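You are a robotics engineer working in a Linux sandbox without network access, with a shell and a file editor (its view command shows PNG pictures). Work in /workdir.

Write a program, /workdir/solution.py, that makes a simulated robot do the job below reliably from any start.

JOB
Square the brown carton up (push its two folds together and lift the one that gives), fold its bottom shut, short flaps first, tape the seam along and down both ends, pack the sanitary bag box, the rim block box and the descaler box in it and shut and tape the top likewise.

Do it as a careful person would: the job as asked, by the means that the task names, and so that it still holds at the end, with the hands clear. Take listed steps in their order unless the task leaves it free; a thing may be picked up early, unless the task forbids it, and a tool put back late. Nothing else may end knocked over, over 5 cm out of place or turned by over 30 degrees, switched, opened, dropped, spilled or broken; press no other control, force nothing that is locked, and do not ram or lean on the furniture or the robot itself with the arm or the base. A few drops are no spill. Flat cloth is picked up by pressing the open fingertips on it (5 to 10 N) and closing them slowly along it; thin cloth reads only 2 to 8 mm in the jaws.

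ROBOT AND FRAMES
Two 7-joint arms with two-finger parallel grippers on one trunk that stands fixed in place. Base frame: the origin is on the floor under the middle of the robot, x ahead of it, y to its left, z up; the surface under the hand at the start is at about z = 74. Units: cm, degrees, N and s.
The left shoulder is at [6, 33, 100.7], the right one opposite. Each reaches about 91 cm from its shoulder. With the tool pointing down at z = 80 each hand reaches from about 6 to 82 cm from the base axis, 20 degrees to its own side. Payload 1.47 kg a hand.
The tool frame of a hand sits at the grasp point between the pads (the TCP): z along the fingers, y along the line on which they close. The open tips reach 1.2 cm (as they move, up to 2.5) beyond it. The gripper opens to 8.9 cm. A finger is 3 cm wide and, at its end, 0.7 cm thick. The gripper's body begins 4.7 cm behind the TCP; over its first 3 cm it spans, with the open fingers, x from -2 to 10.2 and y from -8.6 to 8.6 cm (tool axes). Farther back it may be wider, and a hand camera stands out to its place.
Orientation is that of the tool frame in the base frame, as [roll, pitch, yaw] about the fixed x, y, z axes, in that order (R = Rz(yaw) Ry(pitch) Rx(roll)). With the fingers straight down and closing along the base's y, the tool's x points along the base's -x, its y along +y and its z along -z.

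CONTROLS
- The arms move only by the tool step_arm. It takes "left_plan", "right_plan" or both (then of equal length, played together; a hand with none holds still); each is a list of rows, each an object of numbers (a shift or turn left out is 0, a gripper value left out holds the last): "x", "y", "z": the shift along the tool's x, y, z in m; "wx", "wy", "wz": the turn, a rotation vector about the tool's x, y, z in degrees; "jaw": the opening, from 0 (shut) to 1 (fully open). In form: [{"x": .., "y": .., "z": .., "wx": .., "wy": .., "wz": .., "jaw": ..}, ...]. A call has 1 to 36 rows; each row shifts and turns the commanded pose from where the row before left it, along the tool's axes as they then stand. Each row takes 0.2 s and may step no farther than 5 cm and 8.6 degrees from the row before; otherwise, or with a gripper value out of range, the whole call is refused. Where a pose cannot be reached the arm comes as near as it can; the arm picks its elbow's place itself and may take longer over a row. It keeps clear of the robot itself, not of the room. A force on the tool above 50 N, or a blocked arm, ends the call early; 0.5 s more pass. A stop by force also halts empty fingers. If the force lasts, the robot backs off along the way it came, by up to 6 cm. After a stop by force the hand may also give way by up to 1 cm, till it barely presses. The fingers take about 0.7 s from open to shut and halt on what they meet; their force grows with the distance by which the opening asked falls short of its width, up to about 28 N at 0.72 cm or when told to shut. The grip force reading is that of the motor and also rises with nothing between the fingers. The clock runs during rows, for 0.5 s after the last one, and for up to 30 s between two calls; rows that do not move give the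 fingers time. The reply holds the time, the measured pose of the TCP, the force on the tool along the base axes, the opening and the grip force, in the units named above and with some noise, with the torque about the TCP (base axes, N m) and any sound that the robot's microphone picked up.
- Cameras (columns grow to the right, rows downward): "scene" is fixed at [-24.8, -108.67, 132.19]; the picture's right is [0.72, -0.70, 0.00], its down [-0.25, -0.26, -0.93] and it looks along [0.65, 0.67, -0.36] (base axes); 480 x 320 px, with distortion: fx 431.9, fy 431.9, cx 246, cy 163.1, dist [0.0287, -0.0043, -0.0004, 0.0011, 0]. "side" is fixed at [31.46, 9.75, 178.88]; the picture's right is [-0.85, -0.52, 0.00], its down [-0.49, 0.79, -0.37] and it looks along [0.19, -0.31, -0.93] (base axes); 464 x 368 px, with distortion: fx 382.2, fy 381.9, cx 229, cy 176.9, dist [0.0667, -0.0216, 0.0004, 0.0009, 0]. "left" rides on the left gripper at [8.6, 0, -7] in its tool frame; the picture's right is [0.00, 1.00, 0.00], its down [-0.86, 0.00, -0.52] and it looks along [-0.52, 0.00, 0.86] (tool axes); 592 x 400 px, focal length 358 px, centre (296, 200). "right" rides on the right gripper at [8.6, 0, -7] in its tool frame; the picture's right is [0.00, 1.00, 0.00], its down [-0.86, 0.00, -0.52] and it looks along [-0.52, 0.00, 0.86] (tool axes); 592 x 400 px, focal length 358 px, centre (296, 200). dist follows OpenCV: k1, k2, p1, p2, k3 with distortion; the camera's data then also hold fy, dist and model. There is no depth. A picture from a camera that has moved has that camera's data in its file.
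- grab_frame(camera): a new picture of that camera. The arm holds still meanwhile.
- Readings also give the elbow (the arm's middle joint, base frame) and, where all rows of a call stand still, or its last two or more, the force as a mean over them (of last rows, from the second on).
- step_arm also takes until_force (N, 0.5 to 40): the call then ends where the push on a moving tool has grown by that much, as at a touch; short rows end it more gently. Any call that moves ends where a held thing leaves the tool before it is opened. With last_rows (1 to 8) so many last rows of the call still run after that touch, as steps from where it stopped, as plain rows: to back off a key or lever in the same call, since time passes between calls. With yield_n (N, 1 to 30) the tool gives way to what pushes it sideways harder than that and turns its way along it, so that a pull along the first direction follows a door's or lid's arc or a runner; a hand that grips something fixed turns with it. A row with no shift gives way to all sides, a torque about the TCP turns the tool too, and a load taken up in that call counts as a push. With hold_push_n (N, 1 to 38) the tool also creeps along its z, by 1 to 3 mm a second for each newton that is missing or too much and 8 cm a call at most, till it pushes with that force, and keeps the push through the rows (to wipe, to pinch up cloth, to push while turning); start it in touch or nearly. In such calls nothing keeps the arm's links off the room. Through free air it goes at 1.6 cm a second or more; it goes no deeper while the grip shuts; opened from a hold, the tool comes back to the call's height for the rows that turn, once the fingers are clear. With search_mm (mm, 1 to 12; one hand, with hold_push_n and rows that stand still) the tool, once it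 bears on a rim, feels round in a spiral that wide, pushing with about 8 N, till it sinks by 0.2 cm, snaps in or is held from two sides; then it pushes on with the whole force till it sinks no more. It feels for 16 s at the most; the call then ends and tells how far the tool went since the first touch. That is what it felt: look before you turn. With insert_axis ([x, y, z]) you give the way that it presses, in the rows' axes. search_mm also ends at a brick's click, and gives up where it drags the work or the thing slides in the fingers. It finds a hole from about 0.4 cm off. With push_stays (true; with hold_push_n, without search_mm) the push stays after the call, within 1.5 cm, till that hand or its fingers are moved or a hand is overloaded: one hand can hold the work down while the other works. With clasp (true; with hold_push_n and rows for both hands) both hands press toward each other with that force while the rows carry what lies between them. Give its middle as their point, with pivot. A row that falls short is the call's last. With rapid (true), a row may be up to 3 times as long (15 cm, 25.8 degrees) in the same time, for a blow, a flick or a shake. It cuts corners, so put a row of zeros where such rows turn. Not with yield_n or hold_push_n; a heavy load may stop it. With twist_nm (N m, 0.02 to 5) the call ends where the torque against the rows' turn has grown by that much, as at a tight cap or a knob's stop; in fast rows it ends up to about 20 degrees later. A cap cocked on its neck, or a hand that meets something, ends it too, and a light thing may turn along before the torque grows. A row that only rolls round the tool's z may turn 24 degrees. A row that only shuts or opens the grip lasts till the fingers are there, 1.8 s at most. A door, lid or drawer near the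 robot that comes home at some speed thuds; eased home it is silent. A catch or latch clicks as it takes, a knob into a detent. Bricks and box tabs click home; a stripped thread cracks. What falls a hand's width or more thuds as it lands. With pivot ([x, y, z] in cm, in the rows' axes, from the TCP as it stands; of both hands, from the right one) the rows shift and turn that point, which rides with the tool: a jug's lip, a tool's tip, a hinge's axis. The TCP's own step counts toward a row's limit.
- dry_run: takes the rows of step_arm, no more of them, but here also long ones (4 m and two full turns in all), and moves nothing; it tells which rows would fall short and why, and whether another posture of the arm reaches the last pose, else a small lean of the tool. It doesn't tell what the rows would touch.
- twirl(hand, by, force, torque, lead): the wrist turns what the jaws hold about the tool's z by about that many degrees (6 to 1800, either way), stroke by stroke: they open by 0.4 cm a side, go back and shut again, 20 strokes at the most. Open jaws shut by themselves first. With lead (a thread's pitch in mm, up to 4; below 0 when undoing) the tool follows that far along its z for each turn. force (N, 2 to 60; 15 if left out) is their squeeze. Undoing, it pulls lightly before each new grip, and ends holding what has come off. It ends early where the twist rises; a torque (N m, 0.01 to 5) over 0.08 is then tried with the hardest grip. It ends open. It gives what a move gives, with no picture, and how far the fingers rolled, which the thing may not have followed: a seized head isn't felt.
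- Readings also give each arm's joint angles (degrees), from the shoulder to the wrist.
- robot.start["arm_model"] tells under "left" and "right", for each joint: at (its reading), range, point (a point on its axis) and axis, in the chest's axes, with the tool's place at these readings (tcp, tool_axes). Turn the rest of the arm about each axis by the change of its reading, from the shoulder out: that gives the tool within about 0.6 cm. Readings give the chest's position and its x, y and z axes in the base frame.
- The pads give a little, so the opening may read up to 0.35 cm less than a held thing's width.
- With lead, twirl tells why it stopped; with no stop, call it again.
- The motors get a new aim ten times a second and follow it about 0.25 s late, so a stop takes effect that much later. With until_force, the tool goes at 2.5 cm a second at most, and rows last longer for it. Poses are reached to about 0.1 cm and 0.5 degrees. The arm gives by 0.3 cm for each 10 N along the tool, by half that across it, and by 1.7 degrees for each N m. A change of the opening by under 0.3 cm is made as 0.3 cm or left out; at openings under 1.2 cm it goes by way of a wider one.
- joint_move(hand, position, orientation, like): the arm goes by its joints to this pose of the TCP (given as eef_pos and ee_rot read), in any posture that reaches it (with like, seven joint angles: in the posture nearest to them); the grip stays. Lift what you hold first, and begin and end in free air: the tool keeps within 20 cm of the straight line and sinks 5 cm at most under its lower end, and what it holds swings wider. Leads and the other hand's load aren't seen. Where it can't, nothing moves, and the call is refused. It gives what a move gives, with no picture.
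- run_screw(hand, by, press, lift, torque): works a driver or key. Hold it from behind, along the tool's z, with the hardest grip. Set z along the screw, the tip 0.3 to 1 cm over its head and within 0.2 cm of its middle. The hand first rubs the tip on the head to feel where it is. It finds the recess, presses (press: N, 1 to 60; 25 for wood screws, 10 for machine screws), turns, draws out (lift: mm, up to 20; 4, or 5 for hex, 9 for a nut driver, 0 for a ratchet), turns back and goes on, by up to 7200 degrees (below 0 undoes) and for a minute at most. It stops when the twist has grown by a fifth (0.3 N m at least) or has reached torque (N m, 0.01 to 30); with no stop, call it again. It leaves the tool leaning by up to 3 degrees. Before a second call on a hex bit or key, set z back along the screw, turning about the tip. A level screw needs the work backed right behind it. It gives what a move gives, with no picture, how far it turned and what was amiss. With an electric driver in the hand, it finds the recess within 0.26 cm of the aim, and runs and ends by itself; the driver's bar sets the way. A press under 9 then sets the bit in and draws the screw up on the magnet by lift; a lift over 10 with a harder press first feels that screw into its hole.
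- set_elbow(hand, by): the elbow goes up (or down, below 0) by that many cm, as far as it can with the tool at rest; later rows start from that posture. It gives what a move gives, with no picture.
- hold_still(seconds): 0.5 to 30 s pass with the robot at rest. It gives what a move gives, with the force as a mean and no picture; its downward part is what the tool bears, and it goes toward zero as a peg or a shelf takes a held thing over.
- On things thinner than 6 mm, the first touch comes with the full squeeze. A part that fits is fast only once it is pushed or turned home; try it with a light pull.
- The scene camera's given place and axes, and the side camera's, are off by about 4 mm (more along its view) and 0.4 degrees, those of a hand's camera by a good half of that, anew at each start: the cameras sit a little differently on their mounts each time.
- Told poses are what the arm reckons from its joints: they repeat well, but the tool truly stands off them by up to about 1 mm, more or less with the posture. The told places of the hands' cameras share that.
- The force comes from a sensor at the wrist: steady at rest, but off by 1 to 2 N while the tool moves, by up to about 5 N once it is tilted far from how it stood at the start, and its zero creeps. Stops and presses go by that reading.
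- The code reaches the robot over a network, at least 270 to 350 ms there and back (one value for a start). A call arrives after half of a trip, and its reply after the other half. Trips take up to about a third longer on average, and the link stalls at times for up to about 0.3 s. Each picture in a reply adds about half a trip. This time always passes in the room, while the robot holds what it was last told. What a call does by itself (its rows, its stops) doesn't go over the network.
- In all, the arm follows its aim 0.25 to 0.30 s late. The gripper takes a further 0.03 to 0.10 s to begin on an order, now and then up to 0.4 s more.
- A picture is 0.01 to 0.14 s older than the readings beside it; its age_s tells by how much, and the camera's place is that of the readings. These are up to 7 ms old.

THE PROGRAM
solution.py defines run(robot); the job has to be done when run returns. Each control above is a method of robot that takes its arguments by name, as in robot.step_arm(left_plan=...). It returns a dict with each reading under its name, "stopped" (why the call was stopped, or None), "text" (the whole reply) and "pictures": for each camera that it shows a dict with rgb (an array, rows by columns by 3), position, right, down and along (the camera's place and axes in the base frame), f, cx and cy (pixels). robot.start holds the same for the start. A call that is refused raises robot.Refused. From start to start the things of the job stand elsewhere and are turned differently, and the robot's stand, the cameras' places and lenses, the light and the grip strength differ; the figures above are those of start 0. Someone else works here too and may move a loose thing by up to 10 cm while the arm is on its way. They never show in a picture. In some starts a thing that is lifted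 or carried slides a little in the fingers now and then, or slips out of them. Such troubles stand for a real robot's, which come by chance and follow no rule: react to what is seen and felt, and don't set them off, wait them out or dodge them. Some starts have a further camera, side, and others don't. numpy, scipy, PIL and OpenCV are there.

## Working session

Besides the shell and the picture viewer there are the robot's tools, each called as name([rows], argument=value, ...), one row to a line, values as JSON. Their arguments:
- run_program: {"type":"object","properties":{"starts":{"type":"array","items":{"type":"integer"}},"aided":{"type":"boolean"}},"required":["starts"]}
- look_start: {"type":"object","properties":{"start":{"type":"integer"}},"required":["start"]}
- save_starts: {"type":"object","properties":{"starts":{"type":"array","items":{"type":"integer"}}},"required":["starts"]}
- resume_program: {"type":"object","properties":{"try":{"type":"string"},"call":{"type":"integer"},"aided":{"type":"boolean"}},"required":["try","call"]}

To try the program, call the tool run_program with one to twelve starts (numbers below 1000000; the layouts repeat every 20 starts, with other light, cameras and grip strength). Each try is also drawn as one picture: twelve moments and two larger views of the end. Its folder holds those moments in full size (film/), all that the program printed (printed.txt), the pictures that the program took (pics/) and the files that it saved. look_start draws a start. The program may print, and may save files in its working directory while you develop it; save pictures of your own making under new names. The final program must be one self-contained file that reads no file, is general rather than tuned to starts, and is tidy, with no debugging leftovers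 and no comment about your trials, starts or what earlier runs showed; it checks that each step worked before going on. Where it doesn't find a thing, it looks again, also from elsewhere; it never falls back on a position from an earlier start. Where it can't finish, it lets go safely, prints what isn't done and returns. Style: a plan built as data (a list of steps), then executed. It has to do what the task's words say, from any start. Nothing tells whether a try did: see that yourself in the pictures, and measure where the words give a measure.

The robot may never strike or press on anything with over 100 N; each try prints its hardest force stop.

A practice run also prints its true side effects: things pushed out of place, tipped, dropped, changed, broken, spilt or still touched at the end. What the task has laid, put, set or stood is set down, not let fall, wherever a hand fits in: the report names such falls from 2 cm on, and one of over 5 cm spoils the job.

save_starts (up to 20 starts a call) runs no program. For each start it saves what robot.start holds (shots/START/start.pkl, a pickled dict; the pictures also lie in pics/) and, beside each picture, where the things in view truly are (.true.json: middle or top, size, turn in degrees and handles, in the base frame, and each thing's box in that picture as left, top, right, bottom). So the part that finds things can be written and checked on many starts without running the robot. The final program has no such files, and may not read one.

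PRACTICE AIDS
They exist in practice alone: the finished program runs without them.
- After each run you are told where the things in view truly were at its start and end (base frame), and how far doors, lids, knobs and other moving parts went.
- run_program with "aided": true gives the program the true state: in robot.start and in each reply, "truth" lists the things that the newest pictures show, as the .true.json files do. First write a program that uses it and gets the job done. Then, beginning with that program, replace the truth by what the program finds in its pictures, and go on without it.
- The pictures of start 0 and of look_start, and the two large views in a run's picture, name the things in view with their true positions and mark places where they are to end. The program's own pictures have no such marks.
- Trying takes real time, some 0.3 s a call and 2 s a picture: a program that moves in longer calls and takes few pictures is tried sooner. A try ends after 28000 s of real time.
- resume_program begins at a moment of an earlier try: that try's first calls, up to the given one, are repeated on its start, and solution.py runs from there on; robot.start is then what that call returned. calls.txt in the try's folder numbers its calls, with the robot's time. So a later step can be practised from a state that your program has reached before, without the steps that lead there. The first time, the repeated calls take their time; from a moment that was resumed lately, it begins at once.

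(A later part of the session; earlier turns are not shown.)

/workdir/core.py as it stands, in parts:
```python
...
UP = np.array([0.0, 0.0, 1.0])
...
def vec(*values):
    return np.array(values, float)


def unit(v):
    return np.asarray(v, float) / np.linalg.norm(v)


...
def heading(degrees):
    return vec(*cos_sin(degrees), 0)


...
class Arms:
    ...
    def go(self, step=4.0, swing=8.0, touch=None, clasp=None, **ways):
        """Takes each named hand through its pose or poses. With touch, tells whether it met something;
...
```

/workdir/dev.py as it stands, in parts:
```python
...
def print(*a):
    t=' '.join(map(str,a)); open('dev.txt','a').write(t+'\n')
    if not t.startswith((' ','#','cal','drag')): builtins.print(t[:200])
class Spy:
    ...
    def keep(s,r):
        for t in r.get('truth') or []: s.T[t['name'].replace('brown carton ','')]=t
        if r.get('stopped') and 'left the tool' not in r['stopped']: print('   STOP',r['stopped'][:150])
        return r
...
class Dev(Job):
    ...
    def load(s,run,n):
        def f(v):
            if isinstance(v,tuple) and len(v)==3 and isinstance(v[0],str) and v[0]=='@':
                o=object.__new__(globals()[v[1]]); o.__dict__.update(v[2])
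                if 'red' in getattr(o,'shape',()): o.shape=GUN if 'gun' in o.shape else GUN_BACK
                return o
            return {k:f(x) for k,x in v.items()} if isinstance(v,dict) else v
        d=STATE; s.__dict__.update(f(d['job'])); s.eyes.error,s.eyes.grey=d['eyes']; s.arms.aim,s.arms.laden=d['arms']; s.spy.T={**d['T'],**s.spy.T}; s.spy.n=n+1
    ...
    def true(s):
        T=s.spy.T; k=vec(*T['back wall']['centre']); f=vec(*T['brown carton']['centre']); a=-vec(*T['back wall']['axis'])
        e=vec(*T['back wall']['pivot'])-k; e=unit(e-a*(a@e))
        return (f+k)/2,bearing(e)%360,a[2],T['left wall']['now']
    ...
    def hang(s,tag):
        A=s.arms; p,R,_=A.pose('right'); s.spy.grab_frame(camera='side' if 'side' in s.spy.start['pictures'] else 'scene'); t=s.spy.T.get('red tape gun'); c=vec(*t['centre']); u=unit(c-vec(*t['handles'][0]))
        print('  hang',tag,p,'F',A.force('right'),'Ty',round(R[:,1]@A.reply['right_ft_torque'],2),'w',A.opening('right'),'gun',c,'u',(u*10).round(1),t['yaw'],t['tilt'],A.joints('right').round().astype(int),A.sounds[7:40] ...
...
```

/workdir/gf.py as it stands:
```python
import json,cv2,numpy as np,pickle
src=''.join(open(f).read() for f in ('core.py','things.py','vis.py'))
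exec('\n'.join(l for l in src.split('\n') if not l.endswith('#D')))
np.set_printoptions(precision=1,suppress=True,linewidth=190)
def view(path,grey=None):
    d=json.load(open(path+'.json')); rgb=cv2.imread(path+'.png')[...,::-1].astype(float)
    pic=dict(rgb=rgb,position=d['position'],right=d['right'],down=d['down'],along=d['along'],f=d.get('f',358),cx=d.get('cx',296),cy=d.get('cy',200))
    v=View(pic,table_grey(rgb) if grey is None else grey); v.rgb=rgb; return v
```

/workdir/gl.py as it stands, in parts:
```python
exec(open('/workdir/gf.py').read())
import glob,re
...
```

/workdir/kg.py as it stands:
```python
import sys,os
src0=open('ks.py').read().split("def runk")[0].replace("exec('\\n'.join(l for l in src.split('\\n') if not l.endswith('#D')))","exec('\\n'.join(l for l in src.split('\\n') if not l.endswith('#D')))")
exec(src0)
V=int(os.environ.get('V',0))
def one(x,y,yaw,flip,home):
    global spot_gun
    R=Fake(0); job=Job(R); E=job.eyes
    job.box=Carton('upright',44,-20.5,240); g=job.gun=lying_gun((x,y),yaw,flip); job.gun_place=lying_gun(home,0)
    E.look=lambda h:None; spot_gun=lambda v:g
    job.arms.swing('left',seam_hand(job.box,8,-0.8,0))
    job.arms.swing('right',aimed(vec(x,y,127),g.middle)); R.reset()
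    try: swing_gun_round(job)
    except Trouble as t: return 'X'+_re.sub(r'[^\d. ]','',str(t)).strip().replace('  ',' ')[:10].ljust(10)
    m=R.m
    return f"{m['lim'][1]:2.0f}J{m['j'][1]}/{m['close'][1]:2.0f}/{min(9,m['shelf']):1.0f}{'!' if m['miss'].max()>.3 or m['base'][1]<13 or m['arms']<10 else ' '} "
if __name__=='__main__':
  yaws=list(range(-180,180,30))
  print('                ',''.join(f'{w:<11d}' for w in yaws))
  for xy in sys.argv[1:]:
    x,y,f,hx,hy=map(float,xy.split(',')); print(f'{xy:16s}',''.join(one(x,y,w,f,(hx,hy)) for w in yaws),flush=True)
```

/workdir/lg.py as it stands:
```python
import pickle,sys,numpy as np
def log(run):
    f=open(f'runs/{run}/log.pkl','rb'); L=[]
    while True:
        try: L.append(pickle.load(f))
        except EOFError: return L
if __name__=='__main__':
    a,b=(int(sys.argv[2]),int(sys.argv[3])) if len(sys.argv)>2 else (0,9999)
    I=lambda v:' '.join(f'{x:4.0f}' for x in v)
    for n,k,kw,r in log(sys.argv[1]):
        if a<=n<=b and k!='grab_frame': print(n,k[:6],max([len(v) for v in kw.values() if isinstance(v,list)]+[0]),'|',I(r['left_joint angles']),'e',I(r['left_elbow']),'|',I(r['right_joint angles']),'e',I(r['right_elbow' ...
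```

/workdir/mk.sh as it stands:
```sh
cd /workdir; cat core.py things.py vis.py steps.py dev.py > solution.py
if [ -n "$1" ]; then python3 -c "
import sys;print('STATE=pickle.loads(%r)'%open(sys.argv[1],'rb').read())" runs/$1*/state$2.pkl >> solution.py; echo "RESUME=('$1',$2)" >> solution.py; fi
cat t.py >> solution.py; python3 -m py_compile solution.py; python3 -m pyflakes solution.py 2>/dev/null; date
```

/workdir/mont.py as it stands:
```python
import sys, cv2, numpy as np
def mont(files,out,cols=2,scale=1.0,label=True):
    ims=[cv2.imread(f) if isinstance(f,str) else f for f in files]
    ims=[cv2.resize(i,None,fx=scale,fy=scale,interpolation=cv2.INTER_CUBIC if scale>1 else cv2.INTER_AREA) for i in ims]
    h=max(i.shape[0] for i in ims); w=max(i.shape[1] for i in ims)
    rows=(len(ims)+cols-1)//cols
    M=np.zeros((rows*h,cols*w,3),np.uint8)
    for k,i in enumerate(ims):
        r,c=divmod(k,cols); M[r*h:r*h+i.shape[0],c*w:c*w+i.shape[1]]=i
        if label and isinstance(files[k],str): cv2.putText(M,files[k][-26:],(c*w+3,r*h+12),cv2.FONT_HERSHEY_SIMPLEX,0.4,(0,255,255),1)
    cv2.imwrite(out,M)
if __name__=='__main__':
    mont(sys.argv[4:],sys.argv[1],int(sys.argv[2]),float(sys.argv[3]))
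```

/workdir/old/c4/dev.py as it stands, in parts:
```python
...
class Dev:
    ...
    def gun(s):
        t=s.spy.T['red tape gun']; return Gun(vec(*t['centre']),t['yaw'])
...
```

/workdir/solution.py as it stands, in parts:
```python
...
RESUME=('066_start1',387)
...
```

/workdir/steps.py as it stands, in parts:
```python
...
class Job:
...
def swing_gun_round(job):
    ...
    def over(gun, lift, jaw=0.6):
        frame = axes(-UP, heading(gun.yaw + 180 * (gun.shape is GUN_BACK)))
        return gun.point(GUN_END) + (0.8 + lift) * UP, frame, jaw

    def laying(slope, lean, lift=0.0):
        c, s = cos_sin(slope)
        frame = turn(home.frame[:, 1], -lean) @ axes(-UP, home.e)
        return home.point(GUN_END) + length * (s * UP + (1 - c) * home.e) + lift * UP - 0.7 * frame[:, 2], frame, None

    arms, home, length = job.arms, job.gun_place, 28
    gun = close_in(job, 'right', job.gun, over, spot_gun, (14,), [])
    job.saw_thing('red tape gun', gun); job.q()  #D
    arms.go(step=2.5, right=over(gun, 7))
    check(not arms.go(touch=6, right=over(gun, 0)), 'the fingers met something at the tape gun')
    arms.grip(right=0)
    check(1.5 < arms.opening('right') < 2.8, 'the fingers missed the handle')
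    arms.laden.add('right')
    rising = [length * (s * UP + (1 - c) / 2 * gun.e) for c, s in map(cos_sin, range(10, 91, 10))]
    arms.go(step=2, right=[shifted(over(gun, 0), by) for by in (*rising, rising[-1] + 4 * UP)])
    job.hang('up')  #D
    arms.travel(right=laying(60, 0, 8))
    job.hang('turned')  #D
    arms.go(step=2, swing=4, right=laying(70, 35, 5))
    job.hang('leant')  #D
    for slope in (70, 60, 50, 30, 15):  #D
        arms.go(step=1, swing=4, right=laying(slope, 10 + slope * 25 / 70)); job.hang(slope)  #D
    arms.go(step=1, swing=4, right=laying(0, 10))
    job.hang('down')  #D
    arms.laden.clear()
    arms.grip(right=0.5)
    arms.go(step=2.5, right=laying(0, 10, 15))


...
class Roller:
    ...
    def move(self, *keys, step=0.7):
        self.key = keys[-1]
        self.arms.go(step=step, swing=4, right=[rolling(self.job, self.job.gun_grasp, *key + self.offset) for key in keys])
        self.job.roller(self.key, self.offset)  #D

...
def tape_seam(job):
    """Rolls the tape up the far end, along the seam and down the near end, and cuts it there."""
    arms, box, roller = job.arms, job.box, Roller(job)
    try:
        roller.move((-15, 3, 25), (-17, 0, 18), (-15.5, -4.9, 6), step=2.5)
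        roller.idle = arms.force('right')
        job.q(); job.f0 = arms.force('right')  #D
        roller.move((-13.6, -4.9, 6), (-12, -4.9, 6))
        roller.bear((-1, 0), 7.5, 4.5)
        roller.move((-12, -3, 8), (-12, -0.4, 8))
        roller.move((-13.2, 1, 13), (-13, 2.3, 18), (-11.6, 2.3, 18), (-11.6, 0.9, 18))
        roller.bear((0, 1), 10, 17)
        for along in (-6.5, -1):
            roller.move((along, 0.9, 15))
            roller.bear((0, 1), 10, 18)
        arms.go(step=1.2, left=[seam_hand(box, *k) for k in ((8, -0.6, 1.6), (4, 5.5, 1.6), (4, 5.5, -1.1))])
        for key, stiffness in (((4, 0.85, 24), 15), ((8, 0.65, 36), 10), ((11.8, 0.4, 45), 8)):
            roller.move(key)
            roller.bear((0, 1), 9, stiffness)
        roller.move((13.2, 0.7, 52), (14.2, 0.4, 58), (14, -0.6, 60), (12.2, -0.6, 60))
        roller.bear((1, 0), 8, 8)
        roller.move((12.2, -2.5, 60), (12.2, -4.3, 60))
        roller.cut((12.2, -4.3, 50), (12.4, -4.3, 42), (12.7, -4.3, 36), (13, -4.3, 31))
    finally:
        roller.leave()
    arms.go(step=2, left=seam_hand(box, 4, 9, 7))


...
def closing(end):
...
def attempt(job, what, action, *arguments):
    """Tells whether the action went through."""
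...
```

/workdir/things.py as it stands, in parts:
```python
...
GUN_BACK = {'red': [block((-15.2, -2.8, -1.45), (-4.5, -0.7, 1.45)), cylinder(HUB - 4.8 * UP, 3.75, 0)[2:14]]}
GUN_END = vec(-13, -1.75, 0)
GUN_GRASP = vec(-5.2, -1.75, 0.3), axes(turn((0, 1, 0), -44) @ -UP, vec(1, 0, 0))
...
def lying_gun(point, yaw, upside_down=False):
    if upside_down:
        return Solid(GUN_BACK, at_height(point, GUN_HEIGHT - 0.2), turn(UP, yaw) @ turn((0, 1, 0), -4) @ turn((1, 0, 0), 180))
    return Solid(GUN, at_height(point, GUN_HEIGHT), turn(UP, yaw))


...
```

```bash
cd /workdir; cut -c1-210 runs/067_start1/dev.txt | head -60
```

```text
## find the tape gun for the top call 388 t=846
  red tape [ 45.3 -60.6  76.7] 76 a0.92 err[0.2 0.2 0. ] -1.2
   q [  62   24    2  119 -146   34  157] [-47  14  -3 109   1  56  54]
  hang up [ 43.9 -59.2 109.7] F [ 0.  -0.1 -4.9] Ty 0.24 w 2.2 gun [ 46.6 -54.8  95.6] u [ 2.3  2.1 -9.5] 78.0 105 [-37  -3   2  99   0  84  69] 
  hang turned [ 51.6 -55.3 110. ] F [-0.2  0.1 -4.6] Ty 0.27 w 2.2 gun [ 46.9 -53.2  96. ] u [-2.5  2.  -9.5] 176.0 105 [-32   7   6  87   0  87 -22] 
  hang leant [ 55.6 -55.6 109. ] F [-0.2 -0.2 -4.1] Ty -0.19 w 2.2 gun [ 59.8 -54.1  94.7] u [ 3.4  1.6 -9.3] -4.0 71 [-37  -9   8 119  24  41 -39] 
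  hang 70 [ 55.7 -55.6 103.9] F [-0.2  0.2 -4. ] Ty -0.21 w 2.2 gun [ 59.8 -54.1  89.6] u [ 3.3  1.6 -9.3] -4.0 71 [-36  -7   8 125  28  33 -44] 
  hang 60 [ 51.2 -55.4 102.6] F [-0.7  0.5  4.9] Ty 0.35 w 2.2 gun [ 56.3 -54.2  88.6] u [ 4.1  1.4 -9. ] -7.0 66 [-36 -14   6 133  28  33 -46] 
  hang 50 [ 47.3 -55.2  99.8] F [-2.  -0.1  4.8] Ty 0.32 w 2.2 gun [ 55.  -54.2  87.2] u [ 6.1  1.3 -7.8] -6.0 52 [-37 -17   5 139  26  34 -47] 
  hang 30 [ 41.1 -54.6  91.8] F [ 0.  -0.4 -0.9] Ty 0.21 w 2.2 gun [ 52.3 -53.8  83.2] u [ 8.8  1.2 -4.7] -4.0 27 [-38 -18   4 150  23  31 -49] 
  hang 15 [ 38.4 -54.5  85.2] F [ 0.9  0.1 -0.4] Ty 0.36 w 2.2 gun [ 50.9 -53.6  79.7] u [ 9.7  1.2 -2. ] -4.0 12 [-38 -11   3 155  22  24 -51] 
  hang down [ 37.7 -54.6  78.9] F [-3.6  2.6 21.3] Ty 0.16 w 2.2 gun [ 50.5 -53.6  77.3] u [9.9 1.3 1. ] -3.0 6 [-38   1   3 154  20  16 -49] 
  red tape [ 50.2 -53.6  76.9] -3 a0.92 err[ 0.  -0.1  0. ] 0.2
## hold the top flaps shut call 420 t=901
  saw28 upright a0.99 err[-0.1 -0.1] -1.8 th92 [94 90 96 89] | C[ 43.  -17.4  79.2] e226 az1.0 th88 b:90,89,90,89 t:90,90,87,90
  saw29 upright a1.00 err[ 0.  -0.2] -1.5 th92 [89 90 92 90] | C[ 43.  -17.4  79.2] e226 az1.0 th88 b:90,89,90,89 t:90,90,87,90
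## take the tape gun for the top call 426 t=910
  red tape [ 50.2 -53.5  76.9] -2 a0.97 err[-0.  0.  0.] 0.6
  inhand a0.99 [-5.9 -1.8  1.4] 55.8 nominal [-5.2 -1.8  0.3] 44.0 err[-0.1  0.   0.6] [ 0.1 -0.   0.5]
## tape the top seam call 436 t=932
   (-15.5, -4.9, 6) [0. 0.] at [-15.7  -0.1  -4.7] F [ 0.4 -0.   0.3] Ty 0.05 L 17.4 box[-0.1  0.1] 2 gun0 
   q [  62   24    3  119 -146   34  158] [-12  30  36  82  17  82  61]
   (-12, -4.9, 6) [0. 0.] at [-13.3  -0.1  -4.6] F [-7.   0.2  0. ] Ty 0.0 L 17.2 box[-0.   0.1] 1 gun0 rip
   (-12, -4.9, 6) [0.1 0. ] at [-13.3  -0.1  -4.6] F [-7.3  0.2  0.1] Ty -0.01 L 17.1 box[-0.   0.1] 1 gun0 
   (-12, -0.4, 8) [0.1 0. ] at [-13.   -0.1   0.1] F [-5.7  0.   2.4] Ty -0.05 L 16.3 box[-0.   0.1] 1 gun0 rip
   (-11.6, 0.9, 18) [0.1 0. ] at [-11.9   0.    1.3] F [-1.5  0.1  4.4] Ty -0.03 L 16.3 box[-0.   0.1] 1 gun0 rip
   (-11.6, 0.9, 18) [ 0.1 -0.3] at [-12.1  -0.1   1.2] F [-2.3 -0.2  9.3] Ty -0.0 L 16.3 box[-0.   0.1] 1 gun1 
   (-6.5, 0.9, 15) [ 0.1 -0.3] at [-7.  -0.1  1.3] F [-1.4  0.3 11.9] Ty -0.13 L 16.1 box[-0.   0.1] 1 gun1 rip
   (-6.5, 0.9, 15) [ 0.1 -0.2] at [-7.  -0.1  1.3] F [-1.5  0.1 12. ] Ty -0.15 L 16.1 box[-0.   0.1] 1 gun1 
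   (-1, 0.9, 15) [ 0.1 -0.2] at [-1.5 -0.2  1.4] F [-1.4  0.  12.1] Ty -0.09 L 16.1 box[-0.   0.1] 1 gun-0 rip, rip
   (-1, 0.9, 15) [ 0.1 -0.1] at [-1.4 -0.2  1.4] F [-1.3 -0.3 10.1] Ty -0.06 L 16.1 box[-0.   0.1] 1 gun1 
   (4, 0.85, 24) [ 0.1 -0.1] at [ 3.6 -0.1  1.3] F [-1.4  0.   8.9] Ty -0.04 L 35.3 box[-0.   0.1] 1 gun0 rip
   (4, 0.85, 24) [ 0.1 -0.1] at [ 3.6 -0.1  1.3] F [-1.3 -0.1  9. ] Ty -0.03 L 35.2 box[-0.   0.1] 1 gun0 
   (8, 0.65, 36) [ 0.1 -0.1] at [ 7.6 -0.   1.2] F [-0.5 -0.1  8.8] Ty -0.06 L 35.1 box[0. 0.] 1 gun0 rip, rip
   (8, 0.65, 36) [ 0.1 -0.1] at [ 7.6 -0.   1.2] F [-0.1  0.1  9.9] Ty -0.09 L 35.1 box[0. 0.] 1 gun0 
   (11.8, 0.4, 45) [ 0.1 -0.1] at [11.2  0.1  1.2] F [-1.4 -0.3  9.6] Ty -0.03 L 35.1 box[0. 0.] 1 gun1 rip, rip
   (11.8, 0.4, 45) [ 0.1 -0.1] at [11.2  0.1  1.2] F [-1.5 -0.2  9.1] Ty -0.09 L 35.0 box[0. 0.] 1 gun1 
   (12.2, -0.6, 60) [ 0.1 -0.1] at [13.2 -0.2 -1.1] F [ 7.8 -0.8  0.8] Ty -0.18 L 31.7 box[ 0.1 -0.2] 2 gun1 rip
   (12.2, -0.6, 60) [ 0.1 -0.1] at [13.1 -0.2 -1.1] F [ 7.9 -0.7  1.1] Ty -0.21 L 32.0 box[ 0.1 -0.2] 2 gun1 
   (12.2, -4.3, 60) [ 0.1 -0.1] at [13.1 -0.2 -4.8] F [ 7.4 -0.7  1.3] Ty -0.2 L 31.9 box[ 0.1 -0.2] 2 gun1 rip, snap, rip
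   (12.2, -4.3, 50) [ 0.1 -0.1] at [13.  -0.  -4.7] F [ 5.4 -0.7 -0.4] Ty -0.04 L 31.6 box[ 0.1 -0.2] 2 gun1 
   (12.4, -4.3, 42) [ 0.1 -0.1] at [13.1 -0.  -4.6] F [ 5.1 -0.7 -0.7] Ty -0.04 L 31.7 box[ 0.1 -0.2] 2 gun1 snap
   (np.float64(15.991988580022161), 3.5, 42.0) [0. 0.] at [16.  -0.1  3.7] F [-0.6 -0.2  0. ] Ty -0.02 L 31.8 box[ 0.1 -0.2] 2 gun1 
## put the tape gun back after the top call 460 t=984
  inhand a0.97 [-6.  -1.8  1.9] 54.4 nominal [-5.2 -1.8  0.3] 44.0 err[0.1 0.1 0.2] [ 0.1 -0.  -0.1]
  gun down 994 L[ 0  0 -1] R[0 0 0] w0.0,2.2 C[ 42.4 -17.1  79.2] e224 az1.0 th88 b:90,89,90,89 t:90,90,90,90 
  red tape [ 50.7 -53.7  76.9] -3 a0.94 err[-0.1 -0.1  0. ] 0.5
## check the top seam call 469 t=1003
  saw30 upright a0.98 err[-0.1 -0.1] -0.8 th91 [97 88 95 92] | C[ 42.4 -17.1  79.2] e224 az1.0 th88 b:90,89,90,89 t:90,90,90,90
  tape [0.73, 0.7, 0.71, 0.7, 0.71, 0.72, 0.24, 0.5]
The carton is packed, shut and taped.
t 1018 C[ 42.4 -17.1  79.2] e224 az1.0 th88 b:90,89,90,89 t:90,90,90,90
```

View /workdir/runs/067_start1/film.png

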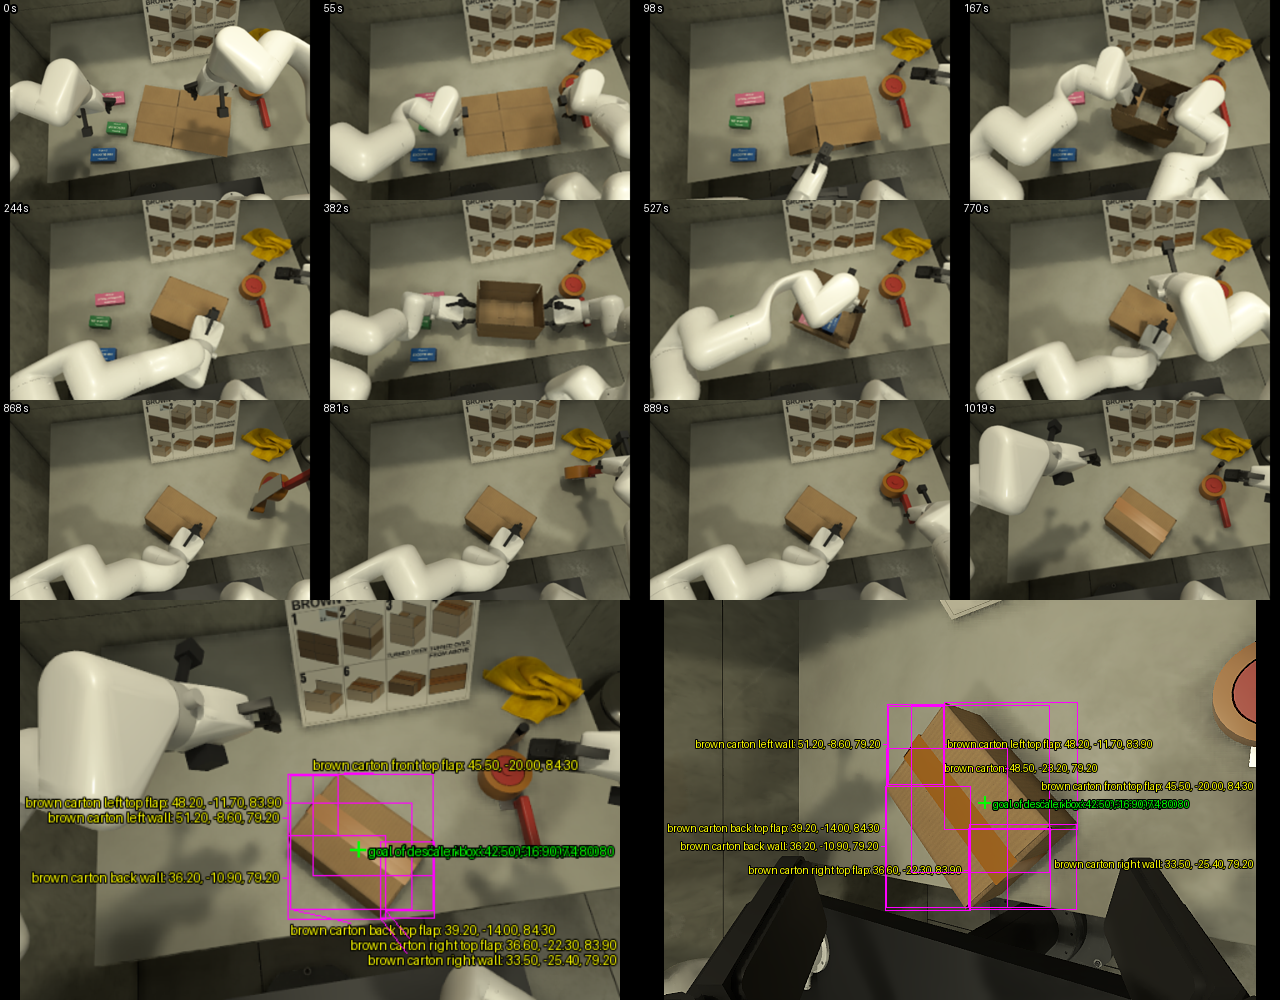

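```bash
cd /workdir; for d in runs/066_start*; do echo $d; grep -E "inhand.*44.0" $d/dev.txt | cut -c10-42 | tr '\n' '|'; echo; grep -E "snap" $d/dev.txt | sed 's/at.*F/F/; s/Ty.*gun-*[0-9]*//' | cut -c1-100| tr '\n' '|'; echo; grep -E "^   \(4, 0.85" $d/dev.txt | grep -o "L [0-9.]*" | tr '\n' ' '; echo; done; python3 mont.py v/a.png 2 0.55 runs/067_start1/o*_ends.jpg runs/066_start{0,5,6}/o*_ends.jpg
```

```text
runs/066_start0
a1.00 [-5.2 -1.8 -0. ] 47.0 nomin|a0.93 [-5.3 -1.8  0.1] 45.6 nomin|a1.00 [-5.1 -1.8 -0.2] 47.0 nomin|a0.94 [-5.2 -1.8 -0. ] 45.8 nomin|
   (12.4, -4.3, 42) [ 0.5 -0.1] F [ 5.3  0.3 -0.5]  snap|   (12.2, -4.3, 50) [0.7 0. ] F [ 5.8  0.5 -1.4]  snap, rip, snap, rip|
L 14.2 L 14.5 L 18.0 L 17.5 
runs/066_start1
a1.00 [-5.2 -1.8 -0. ] 43.1 nomin|a0.94 [-5.1 -1.8 -0.2] 44.3 nomin|
   (12.4, -4.3, 42) [0.3 0.1] F [ 4.8 -0.9 -0.9]  snap|
L 14.6 L 14.4 
runs/066_start10
a1.00 [-5.3 -1.8  0.3] 46.3 nomin|a0.92 [-5.3 -1.8 -0.8] 53.8 nomin|a0.99 [-5.6 -1.8  0.3] 47.9 nomin|a0.94 [-5.3 -1.8 -0.3] 51.4 nomin|
   (12.4, -4.3, 42) [0.7 0.4] F [ 4.1  0.6 -1.9]  snap|   (12.2, -4.3, 50) [ 0.6 -0. ] F [ 6.3 -0.2 -0.1]  snap, rip, snap, rip|
L 13.9 L 14.1 L 17.5 L 17.5 
runs/066_start11
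a1.00 [-5.3 -1.8  0.1] 45.9 nomin|a0.92 [-5.4 -1.8  0.3] 43.7 nomin|a1.00 [-5.2 -1.8  0.4] 43.3 nomin|a0.93 [-5.5 -1.8  0.9] 38.3 nomin|
   (12.4, -4.3, 42) [0.4 0.2] F [ 5.6 -0.2 -1. ]  snap|   (12.2, -4.3, 50) [0.2 0.1] F [ 6.5 -0.1 -0.9]  snap, rip, snap, rip|
L 15.0 L 15.2 L 18.1 L 17.8 
runs/066_start18
a1.00 [-5.4 -1.8  1.4] 53.8 nomin|a0.93 [-5.7 -1.8  2. ] 50.9 nomin|a1.00 [-5.3 -1.8  0.2] 43.5 nomin|a0.91 [-6.1 -1.8  0.3] 42.0 nomin|
   (12.4, -4.3, 42) [0.4 0.1] F [ 4.6  0.7 -1.1]  snap|   (-12, -0.4, 8) [0.3 0. ] F [-5.7  0.1  0. ]  snap, rip|   (12.2, -4.3, 60) [0.4 0. ] F [7.5 0.3 1.4]  rip, snap, rip|   (12.4, -4.3, 42) [0.4 0. ] F [ 3.7 -0.5 -0.7]  snap|
L 14.7 L 15.0 L 18.0 L 17.8 
runs/066_start19
a1.00 [-5.1 -1.8  0.1] 43.5 nomin|a0.96 [-5.2 -1.8 -0.1] 44.6 nomin|a1.00 [-5.1 -1.8 -0.1] 43.5 nomin|a0.96 [-5.2 -1.8 -0.1] 44.5 nomin|
   (12.4, -4.3, 42) [0.6 0.2] F [ 5.   0.2 -0.9]  snap|   (-12, -0.4, 8) [0.2 0. ] F [-7.2  0.2 -0.8]  snap, rip, rip|   (12.4, -4.3, 42) [0.7 0.4] F [ 4.7 -0.8 -0.8]  snap|
L 21.0 L 21.2 L 24.9 L 24.5 
runs/066_start2
a1.00 [-5.3 -1.8  0.4] 45.0 nomin|a0.93 [-5.4 -1.8  0.6] 43.2 nomin|a1.00 [-5.2 -1.8  0.3] 44.7 nomin|a0.93 [-5.5 -1.8  0.9] 39.6 nomin|
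   (12.4, -4.3, 42) [ 0.6 -0.1] F [ 3.9 -0.4 -2. ]  snap|   (12.2, -4.3, 60) [ 0.4 -0.1] F [ 6.9  1.  -0.1]  rip, snap, rip|   (12.2, -4.3, 50) [ 0.4 -0.1] F [ 5.2  0.9 -0.6]  snap, rip|
L 14.5 L 14.6 L 16.1 L 15.5 
runs/066_start4
a1.00 [-5.5 -1.8  0.2] 47.1 nomin|a0.93 [-5.5 -1.8  0.2] 46.5 nomin|a1.00 [-5.3 -1.8  0.2] 46.7 nomin|a0.94 [-6.2 -1.8  0.6] 43.8 nomin|
   (12.4, -4.3, 42) [0.4 0. ] F [ 5.1  0.6 -0.5]  snap|   (12.2, -4.3, 60) [0.3 0.3] F [8.  0.1 0.6]  rip, snap, rip|   (12.2, -4.3, 50) [0.3 0.3] F [ 6.8 -0.3 -1.1]  snap, rip|
L 15.3 L 15.0 L 18.4 L 17.7 
runs/066_start5
a1.00 [-4.9 -1.8  0.1] 43.6 nomin|a0.96 [-5.1 -1.8 -0. ] 44.6 nomin|a1.00 [-5.1 -1.8 -0.1] 44.8 nomin|a0.96 [-5.1 -1.8 -0.2] 45.0 nomin|
   (12.4, -4.3, 42) [0.9 0.1] F [ 4.  -0.9 -1.5]  snap|   (12.4, -4.3, 42) [0.9 0.1] F [ 4.  -0.6 -0.6]  snap|
L 15.0 L 15.1 L 18.8 L 18.6 
runs/066_start6
a1.00 [-5.3 -1.8  0.4] 42.9 nomin|a0.95 [-5.4 -1.8  0.4] 44.3 nomin|a1.00 [-5.3 -1.8  0.4] 46.9 nomin|a0.94 [-5.4 -1.8  0.5] 44.9 nomin|
   (12.4, -4.3, 42) [0.4 0.1] F [ 4.5 -0.4 -0.8]  snap|   (12.4, -4.3, 42) [0.7 0.2] F [ 5.5 -0.4  0.3]  snap|
L 14.0 L 14.5 L 17.2 L 16.8 
```

View /workdir/v/a.png

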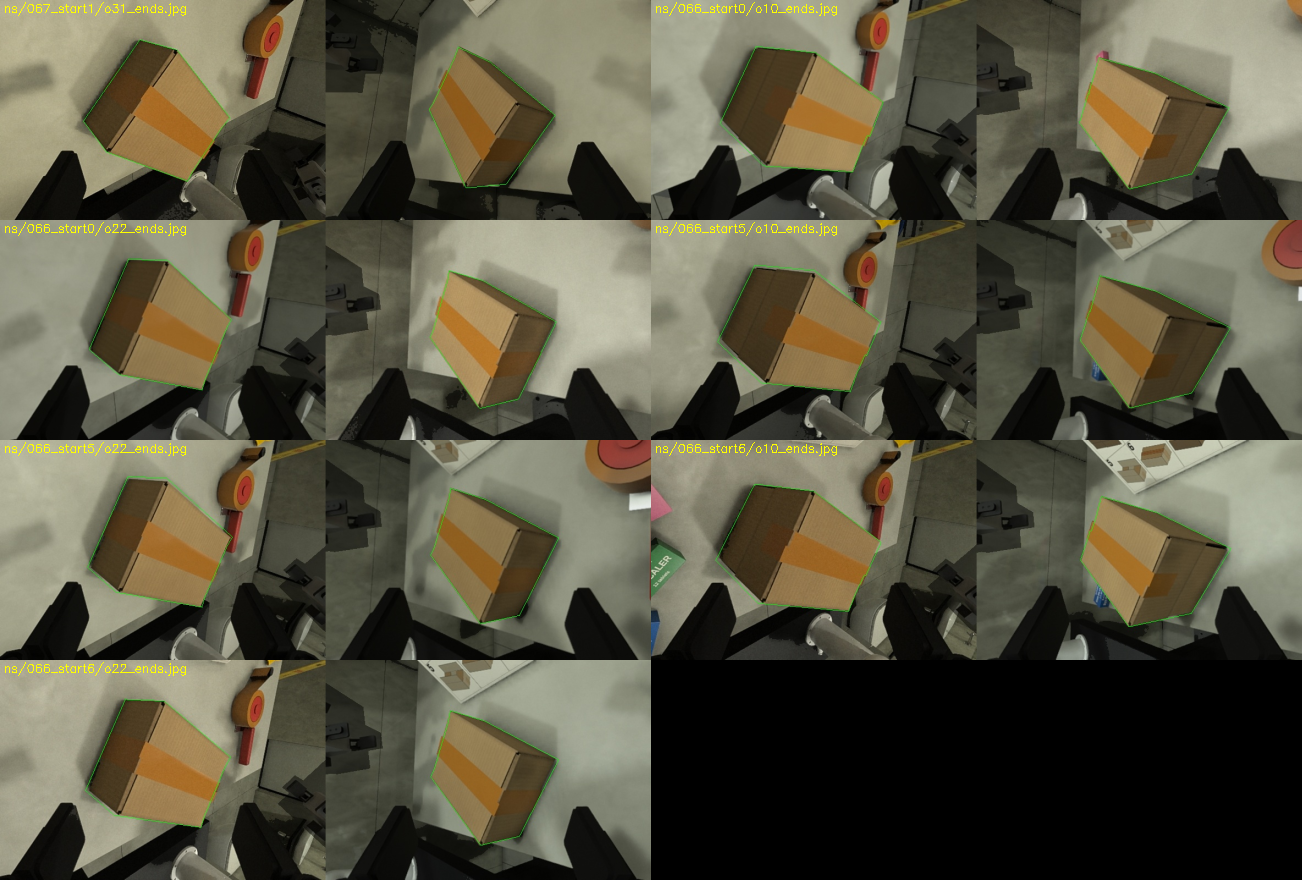

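```bash
cd /workdir; cat > ew.py <<'E'
exec(open('/workdir/gf.py').read())
import sys,glob
def ends(f):
    d=pickle.load(open(f,'rb')); T=d['T']; k=vec(*T['back wall']['centre']); fr=vec(*T['brown carton']['centre']); m=(k+fr)/2
    e=vec(*T['back wall']['pivot'])-k; e[2]=0; e=unit(e); e=e*np.sign(e@heading(240)); n=np.cross(e,UP); ims=[]
    for v,s in zip(d['views'],(-1,1)):
        A,H=np.meshgrid(np.arange(-5,5,1/20),np.arange(6,-6,-1/20)); P=m+s*12.35*e+A[...,None]*n+H[...,None]*UP
        L=(P-v['place'])@v['frame'].T; px=(vec(295.5,199.5)+358.4*L[...,:2]/L[...,2:]).astype(np.float32)
        im=cv2.remap(v['rgb'].astype(np.float32),px[...,0],px[...,1],cv2.INTER_CUBIC); im=cv2.GaussianBlur(im,(0,0),2)+3
        t=np.log(im[...,0]/im[...,2]); t=np.clip((t-np.median(t[30:,:35]))*350+60,0,255).astype(np.uint8); t=cv2.cvtColor(t,cv2.COLOR_GRAY2BGR)
        for h in range(-5,6): cv2.line(t,(0,int((6-h)*20)),(20 if h%5 else 40,int((6-h)*20)),(0,255,0),1)
        cv2.putText(t,f[5:-9].replace('_start','/'),(45,235),0,0.45,(0,255,255),1); ims.append(t)
    return np.hstack(ims)
ims=[ends(f) for r in sys.argv[1:] for f in sorted(glob.glob(f'runs/{r}/d*_ends.pkl'))]
while len(ims)%3: ims.append(0*ims[0])
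cv2.imwrite('v/a.png',np.vstack([np.hstack(ims[i:i+3]) for i in range(0,len(ims),3)]))
E
python3 ew.py 066_start0 066_start18 066_start19 066_start2 066_start5 066_start4
```

```text
(no output)
```

View /workdir/v/a.png

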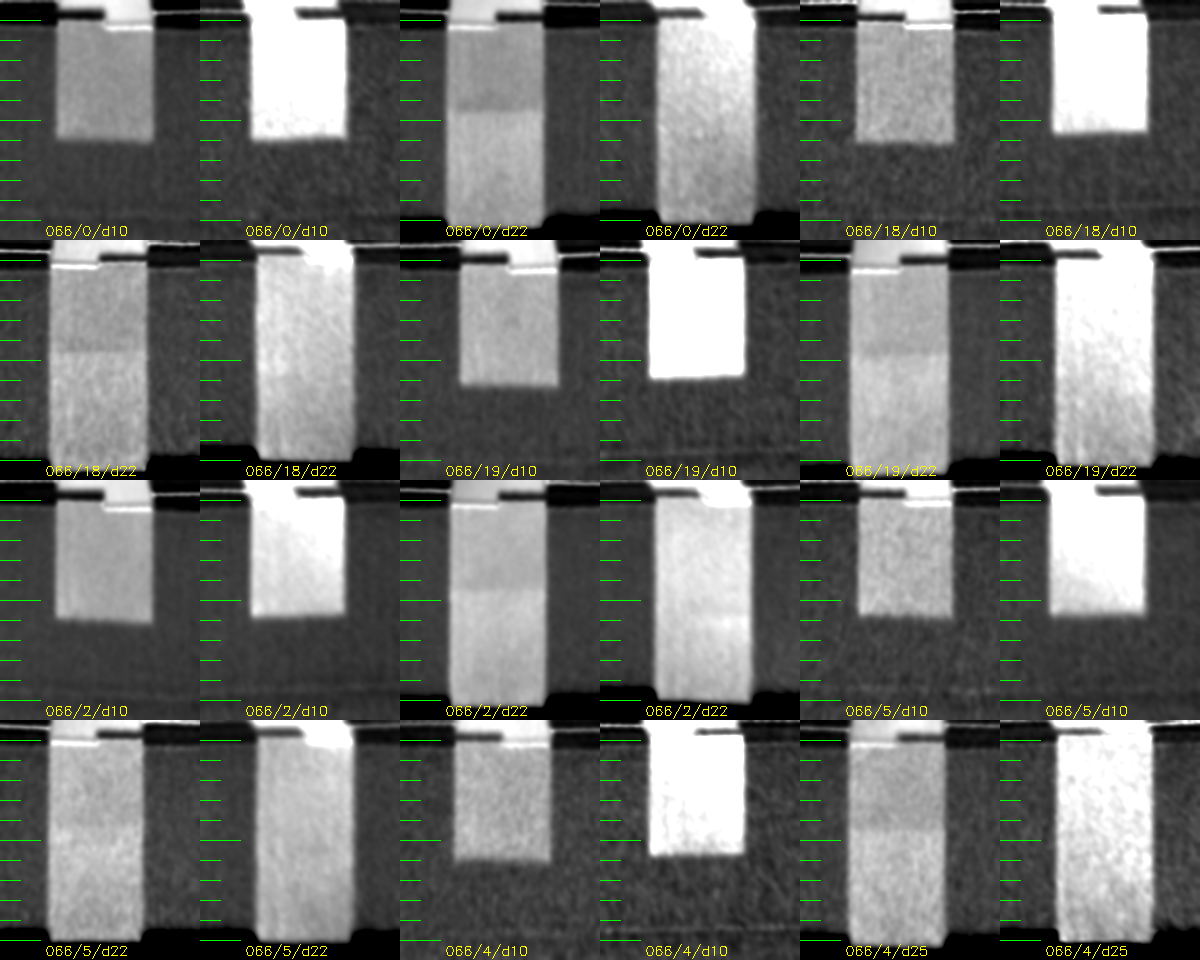

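```bash
cd /workdir; cat > sn.py <<'E'
import sys,re
from lg import log
for run in sys.argv[1:]:
    L=log(run); d=open(f'runs/{run}/dev.txt').read().split('\n')
    marks=[(l,int(re.search(r'call (\d+)',l).group(1))) for l in d if l.startswith('##')]
    for (l,a),(_,b) in zip(marks,marks[1:]):
        if 'tape the' in l:
            out=[]
            for n,k,kw,r in L:
                if a<n<=b+3:
                    h=[x[7:] for x in r.get('text','').split('\n') if x.startswith('heard')]
                    out.append(''.join(w.strip()[0] for w in h[0].split(',')).replace('s','S') if h else '.')
            print(run[4:],l[12:18],' '.join(out))
E
python3 sn.py $(ls runs | grep -E "^06[367]_")
```

```text
start13 bottom . . r r r . r . rr . . r . rr . rr . r . r . S . . . . .
start13 top se . r . r r . r . rr . . r . rr . rr . r . rSr . SrS . . . . .
start15 bottom . r . r r . r . rr . . r . rr . rr . r . r . S . . . . .
start15 top se . r . r r . r . rr . . r . rr . rr . r . r SrSr . . . S .
start4 bottom . . . rr r . r r r r . r . rr . rr . r . r . S . . . . .
start6 bottom . r . r r . r . rr . . r . rr . rr . r . r . S . . . . .
start7 bottom . r . r r . r . rr . . r . rr . rr . r . r . S . . . . .
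start7 top se . r . r r . r . rr . . r . rr . rr . r . rSr . SrSrSrS . . . . .
start8 bottom . r . r r . r . rr . . rr . rr . rr . r . r . S . . . . .
start8 top se . r . r r . r . rr . . r . rr . rr . r . r . S . . . . .
start0 bottom . r . r r . r . rr . . r . rr . rr . r . r . S . . . . .
start0 top se . r . r r . r . rr . . r . rr . rr . r . r SrSr . . . S .
start1 bottom . r . r r . r . rr . . r . rr . rr . r . r . S . . . . .
start10 bottom . . . rr r . r . rr . . r . rr . rr . r . r . S . . . . .
start10 top se . r . r r . r . rr . . r . rr . rr . r . r SrSr . . . S .
start11 bottom . r . r r . r . rr . . r . rr . rr . r . r . S . . . . .
start11 top se . r . r r . r . rr . . rr . rr . rr . r . r SrSr . . . S .
start18 bottom . r . r r . r . rr . . r . rr . rr . r . r . S . . . . .
start18 top se . r . Sr r . . . rr . . rr . rr . r . r . rSr . S . . . . .
start19 bottom . r . r r . r . rr . . r . rr . rr . r . r . S . . . . .
start19 top se . r . Srr r . r . rr . . r . rr . rr . r . r . S . . . . .
start2 bottom . r . r r . r . rr . . r . rr . rr . r . r . S . . . . .
start2 top se . r . r r . r . rr . . r . rr . rr . r . rSr Sr . . . S .
start4 bottom . r . r r . r . rr . . r . rr . rr . r . r . S . . . . .
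start4 top se . r . r r . r . rr . . r . rr . rr . r . rSr Sr . . . S .
start5 bottom . r . r r . r . rr . . rr . rr . rr . r . r . S . . . . .
start5 top se . r . r r . r . rr . . rr . rr . rr . r . r . S . . . . .
start6 bottom . r . r r . r . rr . . r . rr . rr . r . r . S . . . . .
start6 top se . r . r r . r . rr . . rr . rr . rr . r . r . S . . . . .
start1 top se . r . r r . r . rr . . r . rr . rr . r . rSr . S . . . . .
```

```bash
cd /workdir; python3 - <<'E'
s=open('steps.py').read()
s=s.replace("(-15.5, -4.9, 6)","(-15.5, FAR, 6)").replace("(-13.6, -4.9, 6), (-12, -4.9, 6)","(-13.6, FAR, 6), (-12, FAR, 6)").replace("roller.move((-12, -3, 8), (-12, -0.4, 8))","roller.move((-12, -2, 8), (-12, -0.4, 8))")
s=s.replace("roller.move((12.2, -2.5, 60), (12.2, -4.3, 60))","roller.move((12.2, NEAR, 60))").replace("(12.2, -4.3, 50), (12.4, -4.3, 42), (12.7, -4.3, 36), (13, -4.3, 31)","(12.2, NEAR, 50), (12.4, NEAR, 42), (12.7, NEAR, 36), (13, NEAR, 31)")
s=s.replace('''    for slope in (70, 60, 50, 30, 15):  #D
        arms.go(step=1, swing=4, right=laying(slope, 10 + slope * 25 / 70)); job.hang(slope)  #D
    arms.go(step=1, swing=4, right=laying(0, 10))
''','''    arms.go(step=1.2, swing=4, right=[laying(slope, 10 + slope * 25 / 70, 0.8) for slope in range(70, 0, -10)])
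    job.hang('low')  #D
    arms.go(touch=4, right=laying(0, 10))
''').replace("job.gun_place, 28","job.gun_place, 27.5").replace("(0.8 + lift) * UP, frame, jaw","(0.7 + lift) * UP, frame, jaw")
open('steps.py','w').write(s)
s=open('things.py').read().replace("GUN_END = vec(-13, -1.75, 0)","GUN_END = vec(-12.3, -1.75, 0)"); open('things.py','w').write(s)
E
grep "^##" runs/066_start6/dev.txt | sed -n 6,12p
cat > t.py <<'E'
def run(robot):
    global FAR,NEAR
    job=Dev(robot); job.load(*RESUME); job.gun_place=lying_gun(job.gun.middle,job.gun.yaw); steps=closing('bottom')
    for i,D in enumerate((2.2,2.8,3.4,3.9,4.3)):
        FAR,NEAR=-(D+0.25),-(D-0.45)
        for st in (steps[2:7] if i==0 else steps[1:7]): attempt(job,st.name,st.action)
        attempt(job,'check',check_seam)
E
sh mk.sh 066_start6 101
```

```text
## fold the short bottom flaps in call 68 t=159
## fold the long bottom flaps shut call 77 t=190
## take the tape gun for the bottom call 101 t=253
## tape the bottom seam call 114 t=280
## put the tape gun back after the bottom call 138 t=332
## check the bottom seam call 147 t=352
## turn the carton over call 157 t=367
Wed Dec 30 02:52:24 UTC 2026
```

resume_program(try="066_start6", call=101, aided=true)

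```text
start 6: the program ran to its end; ended at 953 s after 346 calls; force stops 0; side effects: none; picture: runs/068_start6/film.png
truly, at the start (base frame, cm): brown carton middle [45.5, -16.5, 74.2], turned -90.0 degrees; sanitary bag box middle [58.9, 6.5, 75.4], turned 23.0 degrees; brown carton inside top [41.0, -16.5, 82.8], turned -90.0 degrees; rim block box middle [32.6, 11.9, 76.0], turned -24.0 degrees; descaler box middle [45.1, 6.4, 76.3], turned -51.0 degrees; brown carton back wall middle [45.5, -33.5, 75.2], turned to 178.0 degrees (shut 90.0, open 0.0); brown carton back top flap middle [54.9, -33.5, 75.2], turned to 0.0 degrees (shut 90.0, open 0.0); brown carton right wall middle [45.5, -37.0, 74.5], turned to 2.0 degrees (shut 90.0, open 0.0); brown carton right top flap middle [54.5, -37.0, 74.5], turned to -0.0 degrees (shut 90.0, open 0.0); brown carton back bottom flap middle [36.1, -33.5, 75.2], turned to 0.0 degrees (shut 90.0, open 0.0); brown carton right bottom flap middle [36.5, -37.0, 74.5], turned to -0.0 degrees (shut 90.0, open 0.0); brown carton front top flap middle [54.9, -16.5, 74.2], turned to 0.0 degrees (shut 90.0, open 0.0); brown carton left wall middle [45.5, -13.0, 74.9], turned to 2.0 degrees (shut 90.0, open 0.0); brown carton left top flap middle [54.5, -13.0, 74.9], turned to 0.0 degrees (shut 90.0, open 0.0); carton leaflet middle [75.5, -25.0, 87.3], turned -90.0 degrees; brown carton front bottom flap middle [36.1, -16.5, 74.2], turned to 0.0 degrees (shut 90.0, open 0.0)
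truly, at the end (base frame, cm): brown carton middle [34.3, -16.0, 87.6], turned -113.0 degrees; sanitary bag box middle [58.9, 6.5, 75.4], turned 23.0 degrees; brown carton inside top [42.3, -19.4, 92.1], turned -113.0 degrees; rim block box middle [32.6, 11.9, 76.0], turned -24.0 degrees; descaler box middle [45.1, 6.4, 76.3], turned -51.0 degrees; brown carton left bottom flap middle [45.2, -12.3, 92.3], turned to 90.0 degrees (shut 90.0, open 0.0); brown carton right bottom flap middle [39.3, -26.9, 92.3], turned to 90.0 degrees (shut 90.0, open 0.0); brown carton left wall middle [47.0, -8.4, 87.6], turned to 87.9 degrees (shut 90.0, open 0.0); brown carton right wall middle [37.5, -30.9, 87.6], turned to 87.9 degrees (shut 90.0, open 0.0); brown carton front bottom flap middle [38.3, -17.7, 92.7], turned to 90.2 degrees (shut 90.0, open 0.0); brown carton back bottom flap middle [46.1, -21.6, 92.7], turned to 90.2 degrees (shut 90.0, open 0.0); brown carton back wall middle [50.1, -23.3, 87.6], turned to 92.1 degrees (shut 90.0, open 0.0); brown carton left top flap middle [47.0, -8.4, 78.7], turned to -0.3 degrees (shut 90.0, open 0.0); brown carton right top flap middle [37.5, -30.8, 78.7], turned to 0.4 degrees (shut 90.0, open 0.0)
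truly, parts that move: brown carton back wall turns from 90 (shut) to 0 (open) degrees: 178 at the start, 45 to 178 on the way, 92.1 at the end; brown carton back top flap turns from 90 (shut) to 0 (open) degrees: 0 at the start, 0 to 4.9 on the way, 0.7 at the end; brown carton right wall turns from 90 (shut) to 0 (open) degrees: 2 at the start, 2 to 135 on the way, 87.9 at the end; brown carton right top flap turns from 90 (shut) to 0 (open) degrees: -0 at the start, -0 to 0.5 on the way, 0.4 at the end; brown carton back bottom flap turns from 90 (shut) to 0 (open) degrees: 0 at the start, -8 to 90.3 on the way, 90.2 at the end; brown carton right bottom flap turns from 90 (shut) to 0 (open) degrees: -0 at the start, -0.4 to 118.9 on the way, 90 at the end; brown carton front top flap turns from 90 (shut) to 0 (open) degrees: 0 at the start, -2.9 to 2.1 on the way, 1.7 at the end; brown carton left wall turns from 90 (shut) to 0 (open) degrees: 2 at the start, 2 to 135 on the way, 87.9 at the end
```

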